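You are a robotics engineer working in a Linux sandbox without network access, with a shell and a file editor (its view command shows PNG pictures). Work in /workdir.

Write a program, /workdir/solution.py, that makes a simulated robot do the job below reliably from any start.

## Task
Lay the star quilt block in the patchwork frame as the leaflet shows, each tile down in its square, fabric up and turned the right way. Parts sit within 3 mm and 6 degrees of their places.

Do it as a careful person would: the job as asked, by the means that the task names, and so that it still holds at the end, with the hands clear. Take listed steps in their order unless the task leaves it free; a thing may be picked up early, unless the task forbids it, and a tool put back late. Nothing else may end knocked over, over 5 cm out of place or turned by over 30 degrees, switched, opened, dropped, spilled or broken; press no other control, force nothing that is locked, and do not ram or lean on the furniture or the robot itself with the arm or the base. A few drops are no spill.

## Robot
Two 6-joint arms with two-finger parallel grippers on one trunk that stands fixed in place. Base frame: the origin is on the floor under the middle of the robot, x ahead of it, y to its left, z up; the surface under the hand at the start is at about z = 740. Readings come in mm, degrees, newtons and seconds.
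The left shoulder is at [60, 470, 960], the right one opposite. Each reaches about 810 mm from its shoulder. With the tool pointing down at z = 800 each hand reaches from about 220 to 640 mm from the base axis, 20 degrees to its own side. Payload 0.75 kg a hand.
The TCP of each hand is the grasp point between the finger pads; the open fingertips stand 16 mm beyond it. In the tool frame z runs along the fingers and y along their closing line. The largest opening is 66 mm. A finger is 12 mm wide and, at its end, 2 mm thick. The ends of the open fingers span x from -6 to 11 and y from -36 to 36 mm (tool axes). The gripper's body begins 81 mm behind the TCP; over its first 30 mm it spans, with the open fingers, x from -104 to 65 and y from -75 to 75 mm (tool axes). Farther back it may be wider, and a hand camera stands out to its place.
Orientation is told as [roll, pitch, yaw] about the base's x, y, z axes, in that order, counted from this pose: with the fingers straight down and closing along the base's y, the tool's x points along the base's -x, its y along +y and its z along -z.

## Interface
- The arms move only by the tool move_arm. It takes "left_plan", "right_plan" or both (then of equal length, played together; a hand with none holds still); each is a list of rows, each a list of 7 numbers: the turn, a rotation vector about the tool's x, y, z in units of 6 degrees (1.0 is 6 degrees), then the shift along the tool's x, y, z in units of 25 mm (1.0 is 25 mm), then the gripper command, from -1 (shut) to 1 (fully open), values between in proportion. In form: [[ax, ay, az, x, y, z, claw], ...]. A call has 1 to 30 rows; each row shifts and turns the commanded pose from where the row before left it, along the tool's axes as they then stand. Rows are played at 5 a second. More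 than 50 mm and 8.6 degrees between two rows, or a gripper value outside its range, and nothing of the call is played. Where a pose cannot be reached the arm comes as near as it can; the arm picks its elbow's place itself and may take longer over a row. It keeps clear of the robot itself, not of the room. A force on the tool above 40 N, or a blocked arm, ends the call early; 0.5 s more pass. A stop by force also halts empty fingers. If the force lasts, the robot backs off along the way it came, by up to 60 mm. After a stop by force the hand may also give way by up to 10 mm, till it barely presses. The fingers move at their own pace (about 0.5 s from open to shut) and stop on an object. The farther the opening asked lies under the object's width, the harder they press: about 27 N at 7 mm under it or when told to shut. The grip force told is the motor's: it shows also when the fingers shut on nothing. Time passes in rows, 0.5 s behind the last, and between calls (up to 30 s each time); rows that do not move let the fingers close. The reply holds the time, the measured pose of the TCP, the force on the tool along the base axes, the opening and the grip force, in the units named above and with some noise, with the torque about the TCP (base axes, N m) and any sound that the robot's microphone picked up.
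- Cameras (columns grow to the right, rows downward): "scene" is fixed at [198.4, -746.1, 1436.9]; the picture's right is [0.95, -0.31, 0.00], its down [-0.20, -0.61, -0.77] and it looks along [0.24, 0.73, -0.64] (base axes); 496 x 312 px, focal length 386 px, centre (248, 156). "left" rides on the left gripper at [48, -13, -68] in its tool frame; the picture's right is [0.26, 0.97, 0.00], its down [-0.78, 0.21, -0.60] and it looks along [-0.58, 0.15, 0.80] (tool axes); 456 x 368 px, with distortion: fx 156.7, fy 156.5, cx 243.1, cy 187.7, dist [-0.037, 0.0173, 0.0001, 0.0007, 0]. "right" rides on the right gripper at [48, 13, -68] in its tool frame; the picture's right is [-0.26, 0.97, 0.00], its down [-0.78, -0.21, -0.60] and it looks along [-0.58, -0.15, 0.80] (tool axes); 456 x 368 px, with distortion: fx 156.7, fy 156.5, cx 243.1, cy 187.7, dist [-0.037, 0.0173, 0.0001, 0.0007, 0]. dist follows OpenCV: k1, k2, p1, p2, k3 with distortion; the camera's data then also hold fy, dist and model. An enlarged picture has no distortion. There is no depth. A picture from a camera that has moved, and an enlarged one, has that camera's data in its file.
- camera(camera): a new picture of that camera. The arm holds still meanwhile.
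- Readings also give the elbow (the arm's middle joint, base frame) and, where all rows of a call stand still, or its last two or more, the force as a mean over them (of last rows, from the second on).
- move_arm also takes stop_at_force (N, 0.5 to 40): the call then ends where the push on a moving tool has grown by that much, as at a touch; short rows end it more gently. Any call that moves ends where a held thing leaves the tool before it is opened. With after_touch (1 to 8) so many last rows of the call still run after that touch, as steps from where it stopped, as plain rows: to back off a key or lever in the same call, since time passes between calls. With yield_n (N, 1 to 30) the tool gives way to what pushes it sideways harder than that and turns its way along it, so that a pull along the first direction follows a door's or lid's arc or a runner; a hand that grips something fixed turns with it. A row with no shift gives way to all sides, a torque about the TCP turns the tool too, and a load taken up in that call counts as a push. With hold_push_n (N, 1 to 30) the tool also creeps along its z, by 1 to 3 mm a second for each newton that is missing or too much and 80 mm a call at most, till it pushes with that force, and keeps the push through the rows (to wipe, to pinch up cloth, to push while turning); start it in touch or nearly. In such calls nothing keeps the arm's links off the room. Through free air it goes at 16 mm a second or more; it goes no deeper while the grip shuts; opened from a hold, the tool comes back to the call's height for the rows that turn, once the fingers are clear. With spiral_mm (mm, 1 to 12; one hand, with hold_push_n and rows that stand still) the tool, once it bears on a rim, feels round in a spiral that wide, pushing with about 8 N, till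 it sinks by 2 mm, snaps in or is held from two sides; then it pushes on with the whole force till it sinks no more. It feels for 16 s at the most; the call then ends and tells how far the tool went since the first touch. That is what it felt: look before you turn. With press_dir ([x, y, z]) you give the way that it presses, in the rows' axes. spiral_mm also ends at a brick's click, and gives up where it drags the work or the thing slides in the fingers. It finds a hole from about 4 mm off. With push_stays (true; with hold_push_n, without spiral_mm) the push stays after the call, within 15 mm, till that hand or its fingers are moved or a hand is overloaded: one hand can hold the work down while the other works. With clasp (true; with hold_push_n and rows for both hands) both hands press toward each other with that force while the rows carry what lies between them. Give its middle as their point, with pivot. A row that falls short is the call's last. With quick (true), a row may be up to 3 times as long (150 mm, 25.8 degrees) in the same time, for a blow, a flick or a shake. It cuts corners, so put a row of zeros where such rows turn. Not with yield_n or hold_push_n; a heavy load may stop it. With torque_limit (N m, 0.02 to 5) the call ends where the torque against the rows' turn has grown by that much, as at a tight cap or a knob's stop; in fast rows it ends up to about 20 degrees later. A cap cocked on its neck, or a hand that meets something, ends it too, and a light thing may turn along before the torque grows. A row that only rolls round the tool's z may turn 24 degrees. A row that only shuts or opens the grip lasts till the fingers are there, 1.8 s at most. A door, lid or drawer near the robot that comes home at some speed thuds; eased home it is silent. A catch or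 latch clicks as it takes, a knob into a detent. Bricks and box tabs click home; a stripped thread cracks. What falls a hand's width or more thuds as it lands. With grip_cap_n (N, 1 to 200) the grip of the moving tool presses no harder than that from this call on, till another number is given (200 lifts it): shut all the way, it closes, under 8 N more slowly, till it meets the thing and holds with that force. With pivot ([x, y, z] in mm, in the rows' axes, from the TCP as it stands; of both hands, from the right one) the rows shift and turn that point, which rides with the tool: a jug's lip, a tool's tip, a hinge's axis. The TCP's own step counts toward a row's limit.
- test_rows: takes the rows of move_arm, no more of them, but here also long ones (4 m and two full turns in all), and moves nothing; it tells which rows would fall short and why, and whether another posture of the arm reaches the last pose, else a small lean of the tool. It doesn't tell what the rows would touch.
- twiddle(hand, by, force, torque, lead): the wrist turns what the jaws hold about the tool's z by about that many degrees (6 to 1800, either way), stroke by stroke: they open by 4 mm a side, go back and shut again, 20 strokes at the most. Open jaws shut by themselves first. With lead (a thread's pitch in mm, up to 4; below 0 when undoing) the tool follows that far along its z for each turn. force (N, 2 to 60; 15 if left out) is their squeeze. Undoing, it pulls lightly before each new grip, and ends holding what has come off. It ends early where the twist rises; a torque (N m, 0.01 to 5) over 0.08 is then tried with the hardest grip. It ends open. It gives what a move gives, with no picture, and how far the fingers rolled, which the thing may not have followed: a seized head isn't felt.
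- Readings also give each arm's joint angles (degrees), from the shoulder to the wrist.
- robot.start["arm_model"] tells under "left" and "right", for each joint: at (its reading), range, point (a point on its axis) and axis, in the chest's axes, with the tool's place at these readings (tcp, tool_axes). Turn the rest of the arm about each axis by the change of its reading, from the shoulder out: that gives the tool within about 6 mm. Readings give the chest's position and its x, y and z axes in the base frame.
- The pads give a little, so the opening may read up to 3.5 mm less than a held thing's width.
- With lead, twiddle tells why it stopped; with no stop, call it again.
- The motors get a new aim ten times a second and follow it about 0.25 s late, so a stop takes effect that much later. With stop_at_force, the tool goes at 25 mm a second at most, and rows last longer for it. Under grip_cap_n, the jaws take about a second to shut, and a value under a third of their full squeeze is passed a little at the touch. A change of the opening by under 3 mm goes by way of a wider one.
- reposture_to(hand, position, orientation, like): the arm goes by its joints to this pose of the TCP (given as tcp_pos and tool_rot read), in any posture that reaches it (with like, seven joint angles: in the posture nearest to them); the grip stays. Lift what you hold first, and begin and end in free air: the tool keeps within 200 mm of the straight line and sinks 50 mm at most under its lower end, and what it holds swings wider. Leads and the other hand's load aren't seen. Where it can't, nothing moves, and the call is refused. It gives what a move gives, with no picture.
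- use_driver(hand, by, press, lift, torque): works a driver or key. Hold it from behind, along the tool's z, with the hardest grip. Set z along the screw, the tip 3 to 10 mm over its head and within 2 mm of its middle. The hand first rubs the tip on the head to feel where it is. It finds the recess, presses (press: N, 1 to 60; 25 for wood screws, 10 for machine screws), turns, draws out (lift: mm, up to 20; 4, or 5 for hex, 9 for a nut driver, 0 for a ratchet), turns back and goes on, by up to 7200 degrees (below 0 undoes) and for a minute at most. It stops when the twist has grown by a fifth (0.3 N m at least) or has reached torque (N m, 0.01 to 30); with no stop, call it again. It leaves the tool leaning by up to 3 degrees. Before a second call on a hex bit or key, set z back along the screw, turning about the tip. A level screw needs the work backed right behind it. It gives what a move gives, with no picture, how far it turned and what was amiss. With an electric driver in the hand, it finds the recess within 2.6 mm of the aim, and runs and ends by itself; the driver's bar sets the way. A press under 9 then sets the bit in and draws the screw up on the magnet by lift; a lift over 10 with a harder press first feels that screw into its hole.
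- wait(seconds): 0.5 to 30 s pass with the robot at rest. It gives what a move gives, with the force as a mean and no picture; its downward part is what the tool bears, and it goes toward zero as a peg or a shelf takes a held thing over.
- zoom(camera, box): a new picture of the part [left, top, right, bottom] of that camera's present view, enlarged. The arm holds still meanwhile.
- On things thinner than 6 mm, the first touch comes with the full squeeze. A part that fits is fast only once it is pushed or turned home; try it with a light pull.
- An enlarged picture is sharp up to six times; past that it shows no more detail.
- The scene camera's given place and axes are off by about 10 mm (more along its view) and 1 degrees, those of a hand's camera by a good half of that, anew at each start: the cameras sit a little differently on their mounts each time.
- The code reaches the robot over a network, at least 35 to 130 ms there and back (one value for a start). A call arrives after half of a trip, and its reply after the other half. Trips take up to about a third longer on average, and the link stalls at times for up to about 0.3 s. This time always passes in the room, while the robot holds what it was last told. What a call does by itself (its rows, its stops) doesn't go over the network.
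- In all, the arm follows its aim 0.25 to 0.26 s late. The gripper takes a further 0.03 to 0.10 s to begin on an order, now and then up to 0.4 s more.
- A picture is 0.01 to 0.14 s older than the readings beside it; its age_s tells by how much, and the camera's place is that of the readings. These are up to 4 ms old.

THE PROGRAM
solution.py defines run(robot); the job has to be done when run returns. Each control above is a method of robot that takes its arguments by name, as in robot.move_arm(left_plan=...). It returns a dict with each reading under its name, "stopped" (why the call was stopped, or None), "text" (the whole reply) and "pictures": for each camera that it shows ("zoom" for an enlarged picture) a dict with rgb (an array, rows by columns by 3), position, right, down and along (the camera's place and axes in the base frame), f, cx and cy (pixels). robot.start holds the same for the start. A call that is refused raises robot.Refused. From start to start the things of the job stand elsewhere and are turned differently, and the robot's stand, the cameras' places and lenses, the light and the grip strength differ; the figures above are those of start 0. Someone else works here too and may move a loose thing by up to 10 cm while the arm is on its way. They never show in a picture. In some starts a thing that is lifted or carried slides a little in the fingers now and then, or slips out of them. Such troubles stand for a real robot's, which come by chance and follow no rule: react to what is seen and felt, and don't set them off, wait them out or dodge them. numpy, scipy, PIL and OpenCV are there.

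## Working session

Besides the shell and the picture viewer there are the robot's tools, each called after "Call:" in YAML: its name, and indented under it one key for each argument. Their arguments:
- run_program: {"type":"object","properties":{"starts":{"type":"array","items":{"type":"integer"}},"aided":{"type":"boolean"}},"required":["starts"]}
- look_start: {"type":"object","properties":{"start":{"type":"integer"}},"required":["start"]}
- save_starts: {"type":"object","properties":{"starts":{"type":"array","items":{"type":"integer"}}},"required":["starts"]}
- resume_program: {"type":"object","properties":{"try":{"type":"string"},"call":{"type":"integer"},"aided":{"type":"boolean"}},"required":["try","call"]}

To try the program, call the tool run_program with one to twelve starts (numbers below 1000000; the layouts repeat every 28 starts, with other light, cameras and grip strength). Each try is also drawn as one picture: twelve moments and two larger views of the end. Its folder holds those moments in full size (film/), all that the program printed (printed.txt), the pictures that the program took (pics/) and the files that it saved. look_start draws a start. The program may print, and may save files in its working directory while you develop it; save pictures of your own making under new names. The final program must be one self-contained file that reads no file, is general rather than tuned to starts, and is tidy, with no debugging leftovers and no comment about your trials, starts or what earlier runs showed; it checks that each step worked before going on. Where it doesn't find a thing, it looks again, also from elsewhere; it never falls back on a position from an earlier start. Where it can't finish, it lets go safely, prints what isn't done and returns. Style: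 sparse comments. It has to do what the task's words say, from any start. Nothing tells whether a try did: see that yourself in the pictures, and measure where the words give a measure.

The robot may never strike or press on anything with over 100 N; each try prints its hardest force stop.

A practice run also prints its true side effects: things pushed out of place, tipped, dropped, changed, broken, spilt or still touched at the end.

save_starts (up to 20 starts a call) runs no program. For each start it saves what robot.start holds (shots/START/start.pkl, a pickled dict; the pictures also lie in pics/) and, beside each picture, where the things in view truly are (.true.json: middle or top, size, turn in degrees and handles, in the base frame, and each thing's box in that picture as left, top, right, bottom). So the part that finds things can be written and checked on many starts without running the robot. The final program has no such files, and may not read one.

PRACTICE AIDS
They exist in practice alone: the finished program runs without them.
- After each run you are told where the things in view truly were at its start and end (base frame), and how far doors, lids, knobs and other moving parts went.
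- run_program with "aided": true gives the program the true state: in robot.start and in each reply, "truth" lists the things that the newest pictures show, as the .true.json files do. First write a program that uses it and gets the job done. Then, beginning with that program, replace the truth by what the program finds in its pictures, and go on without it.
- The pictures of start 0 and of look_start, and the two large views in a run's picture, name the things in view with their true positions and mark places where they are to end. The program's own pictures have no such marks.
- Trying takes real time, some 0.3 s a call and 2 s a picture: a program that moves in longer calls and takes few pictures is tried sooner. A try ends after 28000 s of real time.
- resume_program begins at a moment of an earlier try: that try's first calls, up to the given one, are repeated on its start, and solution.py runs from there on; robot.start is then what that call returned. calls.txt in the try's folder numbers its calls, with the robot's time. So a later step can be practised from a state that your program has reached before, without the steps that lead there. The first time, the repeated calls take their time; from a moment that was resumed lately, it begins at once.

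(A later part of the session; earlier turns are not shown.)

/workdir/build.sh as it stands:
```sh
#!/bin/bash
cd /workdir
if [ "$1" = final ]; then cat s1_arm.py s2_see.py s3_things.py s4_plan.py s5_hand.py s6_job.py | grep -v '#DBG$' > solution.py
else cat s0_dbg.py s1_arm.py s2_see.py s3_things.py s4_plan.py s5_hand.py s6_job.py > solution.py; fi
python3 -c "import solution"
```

```bash
cd /workdir && ./build.sh && cat lg.py sub.py && ls runs v
```

```text
import sys,pickle
from solution import *
np.set_printoptions(precision=1,suppress=True,linewidth=220)
def dump(run,a,b,kinds=None):
    L=pickle.load(open(f'runs/{run}/log.pkl','rb'));n=-1
    for e in L:
        if e[0]=='look': n+=1
        if not a<=n<=b or (kinds and e[0] not in kinds): continue
        if e[0]=='look': print('LOOK',n,e[1],e[2],e[3],e[4])
        elif e[0]=='miss': print('   miss',e[1],e[2])
        elif e[0]=='note': print('   note %.0f'%e[2],e[4]-e[3] if e[4] is not None else '',e[5],e[6],e[7],e[8] or '')
        elif e[0]=='frame': print('   frame',offset(e[1],e[2]),e[3],'%.2f'%e[4],e[5])
        elif e[0]=='hold': print('   hold',gap(e[1],e[2]),'%.2f %.2f'%e[3:5],e[5])
        elif e[0]=='measure': print('   meas',e[1],e[3][:3,3],gap(e[2],e[3]),'%.2f %.2f n%d d%.0f'%e[4:8])
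        elif e[0]=='dots': print('   dots',np.round(e[1],2).tolist())
        elif e[0]=='print': print('   print',e[1],'%.2f'%e[2])
        elif e[0]=='say': print(e[1])
        elif e[0]=='moved' and e[1]>.3: print('   moved %.1f'%e[1])
if __name__=='__main__': dump(sys.argv[1],int(sys.argv[2]),int(sys.argv[3]),sys.argv[4:])
def looks(run):
    import geo
    L=pickle.load(open(f'runs/{run}/log.pkl','rb'));out=[]
    for i,e in enumerate(L):
        if e[0]=='look':
            a=Arm.__new__(Arm);a.name=e[2];a.side=1 if e[2]=='left' else -1;a.faults=e[6];a.mount=e[7]
            a.shoulder=e[11] if len(e)>11 else Arm(e[2],geo.load(int(run.split('start')[1])%28)).shoulder
            v=View(e[5],a.camera(e[3]),e[8]);v=v.without([(a.tips(e[3]),s) for s in finger_solids(e[4])]+[(e[9],LEAFLET)])
            v.tag,v.arm,v.q,v.frame,v.tiles,v.raw,v.width=e[1],a,e[3],e[9],e[10],e[5]['rgb'],e[4]
            v.after=list(itertools.takewhile(lambda x:x[0]!='look',L[i+1:]));out.append(v)
    return out
def crop(v,T,sc=4,r=45,pts=(),Ts=()):
    c=v.project(T,np.zeros((1,3)))[0];M=np.array([[sc,0,sc*(r-c[0])],[0,sc,sc*(r-c[1])]])
    im=cv2.warpAffine(v.raw,M,(2*r*sc,2*r*sc),flags=cv2.INTER_CUBIC);im=(255*(im/255)**.7).astype(np.uint8)
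    for P,col in zip(Ts,((0,255,0),(255,0,255),(0,255,255))):
        for p in v.project(P,TILE_EDGES[0])@M[:,:2].T+M[:,2]: cv2.circle(im,tuple(np.int32(p.round())),1,col,-1)
    for p in pts: cv2.circle(im,tuple(np.int32((M[:,:2]@p+M[:,2]).round())),1,(255,255,0),-1)
    return im
def sub(f,a,b):
    s=open(f).read();assert s.count(a)==1,(f,a,s.count(a));open(f,'w').write(s.replace(a,b))
runs:
002_start1
003_start0
005_start0
006_start0
007_start0
007_start1
007_start7
008_start0
009_start0
010_start0
011_start0
012_start0
013_start0
014_start0
015_start0
016_start0
016_start1
017_start0
018_start0

v:
a.png
b.png
s2_016.py
s3_016.py
sol_016.py
```

Call:
run_program:
  starts: [1,8]

```text
start 1: the program ran to its end; ended at 1092 s after 682 calls; force stops 0; side effects: none; picture: runs/019_start1/film.png
truly, at the start (base frame, mm): yellow and black patch tile middle [575.0, 210.0, 750.0], turned -180.0 degrees; red and white patch tile middle [394.0, -184.0, 750.0], turned 106.0 degrees; red and white patch tile middle [446.0, -336.0, 750.0], turned -99.0 degrees; green dotted patch tile middle [415.0, -252.0, 750.0], turned 2.0 degrees; yellow and black patch tile middle [492.0, 230.0, 750.0], turned 25.0 degrees; red and white patch tile middle [497.0, -178.0, 750.0], turned -167.0 degrees; red and white patch tile middle [574.0, 305.0, 750.0], turned -113.0 degrees; green dotted patch tile middle [490.0, 322.0, 750.0], turned 28.0 degrees; yellow and black patch tile middle [655.0, -170.0, 750.0], turned 0.0 degrees; red and white patch tile middle [373.0, 305.0, 750.0], turned -96.0 degrees; red and white patch tile middle [684.0, -262.0, 750.0], turned 8.0 degrees; green dotted patch tile middle [655.0, 210.0, 750.0], turned 92.0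 degrees; yellow and black patch tile middle [575.0, -170.0, 750.0], turned 177.0 degrees; red and white patch tile middle [655.0, 292.0, 750.0], turned 180.0 degrees; red and white patch tile middle [393.0, 225.0, 750.0], turned 127.0 degrees; green dotted patch tile middle [574.0, -267.0, 750.0], turned -41.0 degrees
truly, at the end (base frame, mm): yellow and black patch tile middle [501.0, -11.0, 758.0], turned -90.0 degrees; red and white patch tile middle [440.0, -11.0, 758.0], turned 90.0 degrees; red and white patch tile middle [501.0, -72.0, 758.0], turned -90.0 degrees; green dotted patch tile middle [624.0, -72.0, 758.0], turned -90.0 degrees; yellow and black patch tile middle [563.0, 51.0, 758.0], turned 90.0 degrees; red and white patch tile middle [563.0, -73.0, 758.0], turned -180.0 degrees; red and white patch tile middle [440.0, 51.0, 758.0], turned -180.0 degrees; green dotted patch tile middle [625.0, 111.0, 758.0], turned 0.0 degrees; yellow and black patch tile middle [562.0, -11.0, 758.0], turned 0.0 degrees; red and white patch tile middle [502.0, 112.0, 758.0], turned 0.0 degrees; red and white patch tile middle [623.0, -11.0, 758.0], turned 0.0 degrees; green dotted patch tile middle [441.0, 111.0, 758.0], turned 90.0 degrees; yellow and black patch tile middle [502.0, 50.0, 758.0], turned 180.0 degrees; red and white patch tile middle [563.0, 111.0, 758.0], turned 90.0 degrees; red and white patch tile middle [624.0, 50.0, 758.0], turned -90.0 degrees; green dotted patch tile middle [440.0, -72.0, 758.0], turned 180.0 degrees
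empty []

start 8: the program ran to its end; ended at 1978 s after 1364 calls; force stops 0; side effects: none; picture: runs/019_start8/film.png
truly, at the start (base frame, mm): yellow and black patch tile middle [575.0, 210.0, 750.0], turned -180.0 degrees; red and white patch tile middle [389.0, -178.0, 750.0], turned 149.0 degrees; red and white patch tile middle [528.0, -341.0, 750.0], turned -103.0 degrees; green dotted patch tile middle [380.0, -252.0, 750.0], turned -102.0 degrees; yellow and black patch tile middle [494.0, 232.0, 750.0], turned -45.0 degrees; red and white patch tile middle [475.0, -157.0, 750.0], turned 57.0 degrees; red and white patch tile middle [575.0, 292.0, 750.0], turned -176.0 degrees; green dotted patch tile middle [447.0, 314.0, 750.0], turned 9.0 degrees; yellow and black patch tile middle [659.0, -188.0, 750.0], turned 163.0 degrees; red and white patch tile middle [374.0, 278.0, 750.0], turned -16.0 degrees; red and white patch tile middle [646.0, -330.0, 750.0], turned 160.0 degrees; green dotted patch tile middle [655.0, 210.0, 750.0], turned 92.0 degrees; yellow and black patch tile middle [586.0, -183.0, 750.0], turned -180.0 degrees; red and white patch tile middle [655.0, 292.0, 750.0], turned 180.0 degrees; red and white patch tile middle [415.0, 210.0, 750.0], turned 87.0 degrees; green dotted patch tile middle [575.0, -252.0, 750.0], turned 3.0 degrees
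truly, at the end (base frame, mm): yellow and black patch tile middle [559.0, 53.0, 758.0], turned 91.0 degrees; red and white patch tile middle [438.0, -10.0, 758.0], turned 91.0 degrees; red and white patch tile middle [622.0, -7.0, 758.0], turned 1.0 degrees; green dotted patch tile middle [439.0, -72.0, 758.0], turned -179.0 degrees; yellow and black patch tile middle [498.0, 52.0, 758.0], turned -179.0 degrees; red and white patch tile middle [500.0, -71.0, 758.0], turned -89.0 degrees; red and white patch tile middle [436.0, 51.0, 758.0], turned -179.0 degrees; green dotted patch tile middle [619.0, 116.0, 758.0], turned 1.0 degrees; yellow and black patch tile middle [499.0, -9.0, 758.0], turned -89.0 degrees; red and white patch tile middle [496.0, 113.0, 758.0], turned 1.0 degrees; red and white patch tile middle [561.0, -69.0, 758.0], turned -179.0 degrees; green dotted patch tile middle [435.0, 112.0, 758.0], turned 91.0 degrees; yellow and black patch tile middle [560.0, -8.0, 758.0], turned 1.0 degrees; red and white patch tile middle [558.0, 115.0, 758.0], turned 91.0 degrees; red and white patch tile middle [620.0, 54.0, 758.0], turned -89.0 degrees; green dotted patch tile middle [622.0, -68.0, 758.0], turned -89.0 degrees
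empty []
```

```bash
cd /workdir && cp solution.py v/sol_019.py && cat runs/019_start1/say.txt | grep -v '^new'
```

```text
frame [533.7  20. ] 24 23 0.6 1.2
tiles [4 8 4]
pick right 0 [ 658.  -170.6] 180.0 36.0 10.0 [ 0.  -0.4 -0.  -1.6 -1.3  0.8] w 47.1 True
  lay 0 tip 0 [ -0.4  -0.7  -0.1  -0.2  -0.1 -14.3]
  lay 1 tip 0 [ 0.2  0.3  0.4 -1.  -0.9 -1.7]
  seat 6 [ 0.5  0.3  0.2 -0.6 -0.3 -0.6] up -0.3 0.99 2 turn 0.0
pick left 0 [576.2 210.6] 270.0 27.0 0.0 [-0.5 -0.1 -0.1 -0.7  1.2 -0.1] w 47.1 True
  lay 0 tip 0 [ -0.5   0.2   0.3  -0.5   0.5 -13.1]
  lay 1 tip 0 [-0.5 -0.2  0.  -1.1 -0.2  1.8]
  seat 10 [-0.3  0.3  0.2 -0.   0.3 -0.4] up -0.1 1.00 2 turn 0.0
pick right 0 [ 577.4 -171.1] 90.0 36.0 10.0 [ 0.1 -0.2  0.5 -0.2 -0.2 -1.8] w 47.1 True
  lay 0 tip 0 [  0.4  -0.4  -0.1  -1.    1.7 -14.6]
  lay 1 tip 0 [-0.2 -0.2  0.1 -0.5 -0.9  0.2]
  seat 9 [-0.   0.2  0.1 -0.5 -0.  -0.1] up 0.0 0.99 2 turn 0.0
pick left 0 [492.8 231.2] 0.0 36.0 0.0 [-0.   0.2  0.5  0.7 -0.3  1.8] w 47.0 True
  lay 0 tip 0 [  0.3   0.2   0.1  -3.1  -1.4 -17.8]
  lay 1 tip 0 [ 0.3 -0.   0.1 -1.6  0.5 -2.3]
  lay 2 tip 0 [-0.3 -0.1 -0.  -0.7  0.4 -1. ]
  seat 5 [ 0.2 -0.3  0.3  0.2 -0.1 -0.2] up -0.0 1.00 2 turn 0.0
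pick right 1 [ 687.6 -263.2] 0.0 36.0 10.0 [-5.7 -0.2  8.2 -1.4 -1.3  0.3] w 49.3 True
  lay 0 tip 20 [ -3.4   0.9   3.4  -1.9   2.6 -14.2]
  lay 1 tip 20 [ 0.4 -3.1  4.2  0.7  0.5  2. ]
  lay 2 tip 16 [-4.   0.7  0.3 -1.1 -0.3 -1.6]
  seat 2 [-0.3  0.7 -0.3  0.8 -0.4 -0.2] up 0.2 0.99 2 turn 0.0
gone 1 [393.  225.6 756.9]
pick left 1 [393.  225.6] 90.0 36.0 0.0 [0. 0. 0. 0. 0. 0.] w 58.1 False
found 1 [469.6 241.9 757.1] -62.4 0.0
pick left 1 [469.6 241.9] 90.0 36.0 0.0 [ 0.5  0.1  0.6 -0.6 -0.4  0.9] w 47.3 True
  lay 0 tip 8 [  0.1  -0.2   0.3  -3.    0.1 -18.2]
  lay 1 tip 8 [-0.1 -0.8 -0.4 -1.  -0.9 -1. ]
  seat 1 [ 0.   0.1  0.1 -0.4  0.4 -0.3] up -0.2 1.00 2 turn 0.0
pick left 1 [656.5 293.8] 180.0 18.0 0.0 [-0.1 -0.2 -0.2 -1.   0.2 -0.9] w 46.9 True
  lay 0 tip 0 [ -0.2   0.2  -0.3   0.1  -3.2 -15.6]
  lay 1 tip 0 [-0.3  0.2  0.2 -1.7  0.1 -0.9]
  lay 2 tip 0 [-0.3  0.  -0.  -0.5  0.4  1.7]
  seat 4 [ 0.  -0.2  0.1  0.6  0.4 -0.1] up -0.0 1.00 2 turn 0.0
pick left 1 [372.9 306.5] 270.0 0.0 0.0 [-0.   0.  -0.  -0.2  0.   0.1] w 46.9 True
  lay 0 tip 0 [  0.4  -1.2  -0.5  -1.2   1.4 -20.3]
  lay 1 tip 0 [-0.2  0.1  0.1 -1.  -0.3  0.2]
  seat 8 [-0.   0.1  0.2 -0.4 -0.3 -0.1] up -0.1 1.00 2 turn 0.0
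pick left 1 [574.9 306.3] 0.0 0.0 0.0 [ 0.1  0.2  0.3 -0.2  0.1  0.2] w 47.0 True
  lay 0 tip 0 [ -0.1   0.8   0.1  -0.3  -0.6 -18.1]
  lay 1 tip 0 [-0.1  0.   0.2 -0.7 -0.3  0.2]
  seat 13 [-0.3  0.3  0.2  0.   0.   0.2] up 0.4 1.00 2 turn 0.0
pick right 1 [ 395.5 -185.3] 270.0 0.0 0.0 [-0.3  0.   0.2 -0.5  0.8 -0.3] w 47.0 True
  lay 0 tip 0 [  0.3   0.4   0.2   1.2  -0.7 -18.2]
  lay 1 tip 0 [ 0.3 -0.2  0.1 -1.3 -1.6 -0. ]
  lay 2 tip 0 [ 0.5 -0.2  0.1 -1.2 -1.1  0.4]
  seat 14 [-0.   0.1 -0.3  0.1  0.3 -0.4] up -0.4 0.99 2 turn 0.0
pick right 1 [ 448.3 -337.8] 180.0 0.0 0.0 [-0.2  0.2  0.1  0.6  0.3  0.3] w 46.8 True
  lay 0 tip 0 [ -0.6  -0.9   0.5  -0.9  -1.1 -14.4]
  lay 1 tip 0 [ 0.  -0.1 -0.  -0.5 -0.8  0.5]
  seat 11 [-0.3  0.6  0.2 -0.1  0.3  0.1] up 0.4 0.99 2 turn 0.0
pick right 1 [ 499.  -178.9] 180.0 18.0 0.0 [-0.2  0.3  0.1 -0.7 -0.2  0.9] w 47.1 True
  lay 0 tip 8 [  8.3   0.7   0.    2.2  -4.4 -12.8]
  lay 1 tip 0 [-8.1 -0.   0.1 -1.3  1.4 -3.3]
  lay 2 tip 0 [ 0.6 -0.   0.2 -0.6 -0.3  0.6]
  seat 7 [-1.  -2.  -0.1 -0.1  0.4  1.5] up 2.8 0.99 2 turn 0.0
  NOT SEATED
pick right 1 [564.2 -72.7] 270.0 27.0 0.0 [ 4.8 -0.1  2.6  0.5 -0.8 -3.2] w 46.7 True
  lay 0 tip 0 [ -4.4  -2.1   0.2   1.7   2.1 -13.9]
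  lay 1 tip 0 [-0.6 -0.5 -0.1 -0.4 -1.2  1.6]
  seat 7 [-1.1  0.5  0.2  0.2 -0.1  0.2] up 0.9 0.99 2 turn 0.0
pick left 2 [656.6 211.4] 180.0 18.0 0.0 [ 0.2  0.   0.1 -1.  -0.6  1.7] w 46.8 True
  lay 0 tip 0 [ -1.8   0.3  -0.4   0.7  -3.9 -15.9]
  lay 1 tip 0 [ 0.3 -1.3 -0.1 -2.4 -1.   0.4]
  lay 2 tip 0 [-0.6 -1.  -0.  -2.3 -0.7 -0.1]
  lay 3 tip 0 [-0.5 -0.4 -0.1 -1.7 -0.4  0.2]
  lay 4 tip 0 [-0.5 -0.5  0.1 -1.5 -0.2  0.6]
  seat 12 [ 0.3  0.2  0.4  0.4 -0.4  0. ] up 0.3 0.96 2 turn 0.0
pick right 2 [ 576.9 -268.3] 180.0 0.0 0.0 [-0.1  0.3 -0.1  1.5  0.1  2.2] w 46.8 True
  lay 0 tip 0 [  1.1  -0.    0.   -0.9  -1.  -15.3]
  lay 1 tip 0 [-0.4 -0.   0.1 -0.4 -1.   0.9]
  seat 15 [-0.3 -0.2  0.2  0.1 -0.8 -0.1] up 0.1 0.94 2 turn 0.0
pick right 2 [ 417.1 -252.9] 0.0 36.0 10.0 [-0.2  0.  -0.1 -0.2  1.2 -0.2] w 47.3 True
  lay 0 tip 0 [  0.    1.1  -0.2   1.3  -1.5 -18. ]
  lay 1 tip 0 [-0.  -0.4  0.1 -0.5 -1.4  0.9]
  lay 2 tip 0 [ 0.2 -0.2  0.  -0.6 -0.6  0.6]
  seat 3 [ 0.1 -0.7  0.2 -0.  -0.4  0.1] up 0.5 0.94 2 turn 0.0
pick left 2 [490.4 323.1] 270.0 27.0 0.0 [-0.4  0.   0.1  0.1  0.7 -1.8] w 47.0 True
  lay 0 tip 0 [ -0.7   1.6  -0.1   0.3   0.8 -15. ]
  lay 1 tip 0 [-0.3 -0.9 -0.2 -0.9 -1.3 -0.2]
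  lay 2 tip 0 [-0.9 -0.4 -0.5 -0.6 -1.   1.2]
  seat 0 [-0.2  3.5 -0.   0.1  0.2  1.4] up 2.9 0.97 2 turn 0.0
  NOT SEATED
pick left 2 [626.3 112. ] 270.0 27.0 0.0 [-0.1  0.4  0.   2.6  0.2 -2. ] w 47.2 True
  lay 0 tip 0 [ -4.2   1.2  -0.4  -0.5  -0.1 -16.9]
  lay 1 tip 0 [ 0.1 -0.3 -0.1 -1.7  0.1 -0.2]
  lay 2 tip 0 [-0.8 -1.3  0.1 -0.9 -1.   0.9]
  seat 0 [-0.3 -0.3  0.   0.3  0.5 -0.2] up 0.0 0.98 2 turn 0.0
```

```bash
cd /workdir && cat runs/019_start8/say.txt | grep -v '^new'
```

```text
frame [537.   15.8] 24 22 0.8 1.8
tiles [4 8 4]
pick right 0 [ 588.8 -188.7] 0.0 9.0 0.0 [-0.3 -0.2 -0.1 -1.7  1.3  1.4] w 46.9 True
  lay 0 tip 0 [ -0.4   0.8   0.2  -0.2   0.6 -16.4]
  lay 1 tip 0 [ 0.1 -0.4  0.1  0.6 -0.4  0.1]
pick right 0 [ 463.4 -237.9] 180.0 36.0 10.0 [-0.1 -0.1 -0.   0.9  0.1 -3.1] w 46.8 True
  lay 0 tip 0 [  0.5  -0.2  -0.4   1.9  -0.1 -14.6]
  lay 1 tip 0 [ 0.  -0.2  0.4 -0.2  2.3 -0.3]
  lay 2 tip 0 [ 0.   0.   0.  -0.1  1.9  0.6]
  lay 3 tip 0 [-0.4  0.2  0.3  0.   1.1 -0.8]
  seat 6 [ 0.1  0.3  0.3  0.3  0.1 -0.5] up -0.3 0.99 2 turn 0.0
pick left 0 [582.5 206.7] 0.0 36.0 0.0 [ 0.   0.2  0.4  0.9 -0.5 -0.5] w 47.0 True
  lay 0 tip 0 [  0.2   0.1   0.4   1.1   0.9 -16.7]
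  lay 1 tip 0 [0.  0.  0.2 2.3 0.3 1.8]
  lay 2 tip 0 [-0.  -0.2 -0.   2.  -0.   2. ]
  lay 3 tip 0 [ 0.1 -0.4 -0.1  1.9 -0.5  1.9]
  lay 4 tip 0 [ 0.2  0.  -0.1  1.2  0.7 -0. ]
  seat 5 [ 0.1 -0.1  0.1  0.2 -0.3 -0.4] up -0.3 1.00 2 turn 0.0
pick right 0 [ 662.9 -194.9] 0.0 36.0 0.0 [-0.1 -0.1 -0.1  0.   0.9  0.9] w 46.8 True
  lay 0 tip 0 [ -0.5   0.1   0.3   1.8   1.3 -15.3]
  lay 1 tip 0 [ 0.4 -0.7  0.1 -0.6  1.1  0.8]
  seat 10 [-0.2 -0.2  0.   0.1  0.5 -0.4] up -0.3 1.00 2 turn 0.0
pick left 0 [501.1 229.4] 0.0 9.0 0.0 [ 0.   0.1 -0.3  0.4  0.1  0.5] w 46.7 True
  lay 0 tip 0 [ -0.5  -0.3   0.2   1.4   1.6 -14.3]
  lay 1 tip 0 [-0.1 -0.   0.1  1.6  2.8  1.8]
  lay 2 tip 0 [-0.3 -0.1 -0.   2.2  1.5 -0.2]
  lay 3 tip 0 [-0.1 -0.1 -0.   1.2  1.6 -2.4]
  lay 4 tip 0 [-0.1 -0.1 -0.2  1.5  1.5 -2.9]
  lay 5 tip 0 [ 0.1 -0.3 -0.2  1.7  1.4 -0.8]
  lay 6 tip 0 [-0.1 -0.3  0.1  2.2  1.5  2.4]
put back
pick left 0 [501.3 229.3] 0.0 9.0 0.0 [0.  0.1 0.  0.3 0.4 1.7] w 46.9 True
  lay 0 tip 0 [ -0.2  -0.1   0.3  -0.    2.9 -19. ]
  lay 1 tip 0 [-0.2 -0.2 -0.1  3.   1.5  2.3]
  lay 2 tip 0 [ 0.2  0.3 -0.1  1.9  2.  -0.4]
  lay 3 tip 0 [ 0.1  0.1 -0.   1.2  1.5  3. ]
  lay 4 tip 0 [-0.1  0.2  0.1  1.1  1.9  0.6]
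  lay 5 tip 0 [ 0.  -0.   0.1  1.9  1.3  1.6]
  lay 6 tip 0 [-0.  -0.2 -0.   2.3  2.  -2.6]
put back
pick left 0 [498.9 229. ] 0.0 9.0 0.0 [ 0.   0.5 -0.1  0.4 -1.   1. ] w 46.8 True
  lay 0 tip 0 [ -0.4  -0.2   0.2  -0.3   2.  -21.3]
  lay 1 tip 0 [-0.1  0.  -0.1  2.5  2.8 -0.8]
  lay 2 tip 0 [ 0.  -0.1  0.2  2.3  2.6 -2.6]
  lay 3 tip 0 [ 0.1 -0.3 -0.3  2.4  1.6 -1.2]
  lay 4 tip 0 [-0.2 -0.1  0.   2.1  2.2  0.7]
  lay 5 tip 0 [-0.1  0.2  0.   1.4  2.4 -0.7]
  lay 6 tip 0 [ 0.1 -0.  -0.1  1.4  1.7 -0.8]
  seat 9 [-0.3 -0.2  0.5 -0.5 -0.2 -0.2] up 0.1 1.00 2 turn 0.0
pick right 1 [ 529.3 -347.8] 0.0 36.0 10.0 [-0.3 -0.1 -0.1  1.   0.2 -0.1] w 47.0 True
  lay 0 tip 16 [  0.9  -0.8  -0.4   2.6   1.5 -12.4]
  lay 1 tip 16 [ 0.5  0.5 -0.1  2.1 -1.2  1.1]
  lay 2 tip 16 [ 0.4 -0.3  0.2  0.1  2.2 -0.2]
  lay 3 tip 16 [ 0.3 -0.1 -0.   0.2  0.9 -0.5]
  seat 2 [ 0.3 -0.5 -0.3 -0.3 -0.5 -0.3] up -0.0 1.00 2 turn 0.0
pick left 1 [380.1 279.4] 90.0 36.0 10.0 [ 5.6  0.3 -8.  -0.9 -1.  -0. ] w 48.9 True
  lay 0 tip 12 [  0.5  -0.3  -0.3  -1.3   1.7 -19.7]
  lay 1 tip 12 [-0.4 -0.5 -0.3  1.1  2.4  2.8]
  lay 2 tip 12 [-0.7 -0.5 -0.1  1.9  2.5  1.7]
  lay 3 tip 12 [-1.1 -0.8  0.1  1.8  1.1  1.5]
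  lay 4 tip 12 [-0.5 -1.   0.1  1.4  1.7  0.5]
  lay 5 tip 12 [-0.5 -0.8 -0.3  1.1  2.1 -1.2]
  lay 6 tip 12 [-0.5 -0.9 -0.2  2.   2.8 -2. ]
put back
pick left 1 [421.6 208.2] 90.0 36.0 10.0 [-0.   0.2 -0.1 -1.  -0.   0.4] w 46.7 True
  lay 0 tip 8 [ -0.2  -1.1  -0.3   2.    0.4 -12. ]
  lay 1 tip 8 [-0.3 -0.1  0.2  2.7  2.   2.2]
  lay 2 tip 8 [-0.2 -0.2 -0.   1.3  1.4 -1.3]
  lay 3 tip 8 [ 0.1 -0.2  0.3  2.3  2.2  3.1]
  lay 4 tip 8 [-0.1 -0.4 -0.1  2.1  1.9  1.8]
  lay 5 tip 8 [-0.3 -0.6  0.1  1.8  2.6  1.3]
  lay 6 tip 8 [-0.3 -0.4 -0.1  1.7  1.8  2.1]
  seat 1 [ 0.4  0.3 -0.4  0.4 -0.  -0.3] up 0.0 1.00 2 turn 0.0
pick left 1 [663.8 287.6] 180.0 18.0 0.0 [ 0.1 -0.6  0.1 -1.8 -0.3  0.5] w 46.9 True
  lay 0 tip 0 [  2.2   0.9  -0.2  -0.6   1.4 -17.7]
frame not seen 20 0.2
  lay 1 tip 0 [ 0.2  0.5 -0.   1.7  0.5 -0.9]
frame not seen 27 0.2
  lay 2 tip 0 [ 0.1  0.8 -0.1  2.   0.8 -1.5]
frame not seen 19 0.2
  lay 3 tip 0 [ 0.4  0.8 -0.1  1.2 -0.3 -1.4]
frame not seen 51 0.2
  seat 4 [-1.5  2.5  1.  -1.4 -1.9  4.1] up 5.7 0.98 2 turn 0.0
  NOT SEATED
pick left 1 [563.8 110.7] 180.0 18.0 0.0 [-0.2  0.  -0.2  0.6 -0.3 -0.8] w 46.5 True
  lay 0 tip 0 [  1.   -0.1   0.4   1.1  -0.8 -10.6]
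  lay 1 tip 0 [0.  0.4 0.3 1.8 0.1 1.1]
  lay 2 tip 0 [ 0.3  0.   0.3  2.4 -0.2  2.1]
  lay 3 tip 0 [-0.1 -0.1  0.1  3.  -0.2  2. ]
  lay 4 tip 0 [ 0.1  0.1  0.2  2.  -0.1  1.6]
  lay 5 tip 0 [ 0.3  0.  -0.1  1.4 -0.1 -0.6]
  seat 4 [-0.1  0.7  0.3 -0.1  0.1  0.1] up 0.4 1.00 2 turn 0.0
pick left 1 [378.7 277.4] 0.0 0.0 0.0 [-0.2 -0.4  0.3 -0.9  0.7  0.6] w 46.7 True
  lay 0 tip 0 [ -0.2  -0.4   1.   -0.    2.8 -18.9]
  lay 1 tip 8 [-8.1 -0.5  0.   2.1  3.8  3.3]
  lay 2 tip 8 [-0.6 -0.3  0.4  1.9  1.7  1. ]
  lay 3 tip 8 [-0.4 -0.6  0.   1.7  2.5  0.9]
  lay 4 tip 8 [-0.4 -0.6  0.2  1.4  2.2  1. ]
  lay 5 tip 8 [-0.5 -0.8 -0.3  2.   2.1  1.1]
  lay 6 tip 8 [-0.5 -0.6  0.   1.2  1.3  1.4]
  seat 8 [-0.5  0.4  0.1 -0.   0.6 -0. ] up 0.4 1.00 2 turn 0.0
pick left 1 [582.9 288.6] 0.0 0.0 0.0 [ 0.2 -0.3 -0.2 -1.6  0.7  1.5] w 46.8 True
  lay 0 tip 0 [ -0.3   0.   -0.3  -1.9  -1.3 -15.6]
  lay 1 tip 0 [-0.   0.  -0.   0.   0.8 -0.6]
  seat 13 [-0.3  0.7  0.1 -0.2 -0.3  0.1] up 0.5 1.00 2 turn 0.0
pick right 1 [ 391.  -181.3] 270.0 0.0 0.0 [-0.2  0.6  0.   0.9  1.5 -1.6] w 46.7 True
  lay 0 tip 0 [  0.7   0.8   0.1   0.1   2.7 -15.4]
  lay 1 tip 0 [ 0.1 -0.3 -0.2  1.   2.   2.8]
  lay 2 tip 0 [0.3 0.1 0.2 0.  1.9 1.6]
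  lay 3 tip 0 [-0.2 -0.  -0.   0.7  1.1  1.1]
  seat 14 [-0.6  0.4  0.6 -0.2  0.5 -0.1] up 0.3 1.00 2 turn 0.0
pick right 1 [ 648.  -337.8] 270.0 27.0 0.0 [-0.3  0.  -0.2 -2.2  0.3  0.9] w 46.6 True
  lay 0 tip 0 [ -3.1   0.9   0.4   1.8   1.9 -12.8]
  lay 1 tip 0 [-1.1  0.5  0.1  0.   0.8 -0.8]
  seat 7 [-0.6  0.8  0.2 -0.1  0.  -0. ] up 0.6 1.00 2 turn 0.0
pick right 1 [ 477.6 -161. ] 180.0 0.0 0.0 [ 0.   0.2 -0.1 -0.2  0.2  0.6] w 46.9 True
  lay 0 tip 0 [ -0.3  -0.6   0.   -0.2   1.7 -16.8]
  lay 1 tip 0 [-0.4 -0.1 -0.2 -0.6  0.6  1.2]
  seat 11 [-0.   0.2 -0.  -0.3 -0.5 -0.1] up 0.0 1.00 2 turn 0.0
pick left 2 [663.2 204.9] 180.0 27.0 0.0 [ 0.2 -0.2  0.3 -0.4  0.2  1.1] w 47.0 True
  lay 0 tip 8 [ -8.5   0.3  -0.2   1.1   0.3 -11.3]
  lay 1 tip 0 [ 6.6  0.7 -0.2  2.1 -0.9 -1.1]
  lay 2 tip 0 [0.7 0.6 0.  2.  2.9 2.3]
  lay 3 tip 8 [-7.8 -0.5  0.4  1.1  5.2  3.6]
  lay 4 tip 8 [-0.4  0.3 -0.4  1.8  2.6  2.1]
  lay 5 tip 0 [ 7.7  2.  -0.   1.1  0.6 -2.4]
  seat 12 [-0.1  0.8  0.4  0.  -0.   0.1] up 0.5 0.97 2 turn 0.0
pick right 2 [ 576.9 -257.9] 0.0 36.0 0.0 [ 0.1  0.2 -0.3 -0.8 -0.4  1.3] w 46.9 True
  lay 0 tip 0 [  0.3   0.9   0.4  -0.1   1.1 -16.3]
  lay 1 tip 0 [ 0.7  0.1 -0.   0.6  2.5  2. ]
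  lay 2 tip 0 [ 0.2 -0.2  0.1  0.5  1.4  0.2]
  lay 3 tip 0 [ 0.3 -0.4  0.   0.5  1.8 -1. ]
  lay 4 tip 0 [ 0.4  0.5 -0.  -0.1  1.6 -0. ]
  lay 5 tip 0 [-0.1 -0.1  0.3  0.9  1.8  1.9]
  lay 6 tip 0 [-0.2 -0.2  0.4  0.1  1.7  0.4]
  seat 3 [ 0.4 -0.5  0.1  0.6  0.   0.2] up 0.5 0.95 2 turn 0.0
pick left 2 [456.2 311.9] 270.0 36.0 0.0 [ 0.  -0.3 -0.1  0.3 -0.8 -0. ] w 46.7 True
  lay 0 tip 0 [ -0.6   3.1  -0.9   0.7   1.2 -13.6]
  lay 1 tip 0 [-0.7 -2.   0.1  1.6  2.3  0.7]
  lay 2 tip 0 [-0.6 -1.8  0.2  1.4  2.3  2.3]
  lay 3 tip 0 [-0.5 -1.7 -0.1  1.3  1.7  1.7]
  lay 4 tip 0 [-1.2 -1.3 -0.   2.2  1.8  1.5]
  lay 5 tip 0 [-1.3 -1.   0.   1.5  2.1  0.9]
  lay 6 tip 0 [-0.9 -1.3 -0.2  1.6  2.6  1. ]
put back
pick left 2 [455.8 311.5] 270.0 36.0 0.0 [ 0.2  0.1 -0.   0.   0.1 -0.8] w 47.1 True
  lay 0 tip 0 [ -1.1   1.   -0.3   1.9   0.6 -15.2]
  lay 1 tip 0 [-0.2 -0.2 -0.2  1.4  2.2  0.8]
  lay 2 tip 0 [-0.1  1.7 -0.5  1.1  2.1  1.8]
  lay 3 tip 0 [ 0.1 -1.   0.5  1.9  1.7 -2.1]
  lay 4 tip 0 [ 0.8  0.  -0.1  1.8  1.3  1.5]
  lay 5 tip 0 [ 0.4  1.4 -0.7  2.4  1.8  3. ]
  lay 6 tip 0 [-0.2  1.1  0.6  2.   1.8  1.5]
put back
pick left 2 [454.7 312. ] 270.0 36.0 0.0 [ 0.2  0.1 -0.1  0.1 -0.1 -0.6] w 46.8 True
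  lay 0 tip 0 [ -0.6   0.8  -0.1   0.3   0.8 -14.3]
  lay 1 tip 0 [-0.3 -0.2  0.1  2.3  2.3  2.8]
  lay 2 tip 0 [-0.7  0.2 -0.1  1.7  2.1  0.3]
  lay 3 tip 0 [-0.1  0.5 -0.1  1.7  1.8  1.1]
  lay 4 tip 0 [ 0.1  2.2 -0.6  2.   1.3  2.4]
  lay 5 tip 0 [-0.3 -0.3  0.9  1.5  2.2  1.3]
  lay 6 tip 0 [ 0.1 -0.1 -0.   2.   2.3 -0.6]
put back
pick left 2 [453.6 311.5] 270.0 36.0 0.0 [-0.  -0.1 -0.1 -1.1  0.3 -0.7] w 46.6 True
  lay 0 tip 8 [ -7.7   1.2  -0.3   0.3   3.8 -13.7]
  lay 1 tip 0 [ 7.3  0.6  0.1  1.5 -0.6 -1.6]
  lay 2 tip 0 [-0.6  0.8 -0.3  1.6  2.1  1. ]
  lay 3 tip 0 [ 0.1 -0.5  0.   2.1  2.2  2. ]
  lay 4 tip 0 [ 0.1 -0.4 -0.2  1.5  2.3  1.7]
  lay 5 tip 0 [-0.9  0.   0.1  1.4  2.2  0.6]
  lay 6 tip 0 [-0.8 -0.3  0.3  1.8  2.3  1.7]
put back
pick left 2 [453.5 311.6] 270.0 36.0 0.0 [-0.2  0.  -0.1  0.3  0.1 -0.3] w 47.0 True
  lay 0 tip 0 [  0.5   3.7  -0.3  -2.1   4.3 -20. ]
  lay 1 tip 0 [-0.2 -1.2  0.6  1.6  2.4  0.8]
  lay 2 tip 0 [ 0.3 -1.1  0.   1.1  2.9 -1.6]
  lay 3 tip 0 [ 0.2 -0.9 -0.2  1.7  2.6 -1.3]
  lay 4 tip 0 [-0.7 -1.2  0.1  1.8  1.9  2.9]
  lay 5 tip 0 [-0.9 -0.8 -0.   1.7  1.9  2. ]
  lay 6 tip 0 [-0.9 -0.7 -0.1  1.4  1.6  1.6]
  seat 0 [-0.5 -0.  -0.1 -0.3  0.2 -0.3] up -0.0 0.96 2 turn 0.0
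pick right 2 [ 380.9 -256.2] 270.0 0.0 0.0 [ 0.1  0.1  0.  -1.3 -1.2 -0.8] w 46.6 True
  lay 0 tip 0 [  0.5  -0.1   0.5   1.8   1.3 -17.3]
  lay 1 tip 0 [-0.9  1.7 -0.1 -0.5 -0.2  2.6]
  seat 15 [ 0.   0.2  0.2 -0.   0.1 -0.1] up 0.0 0.98 2 turn 0.0
```

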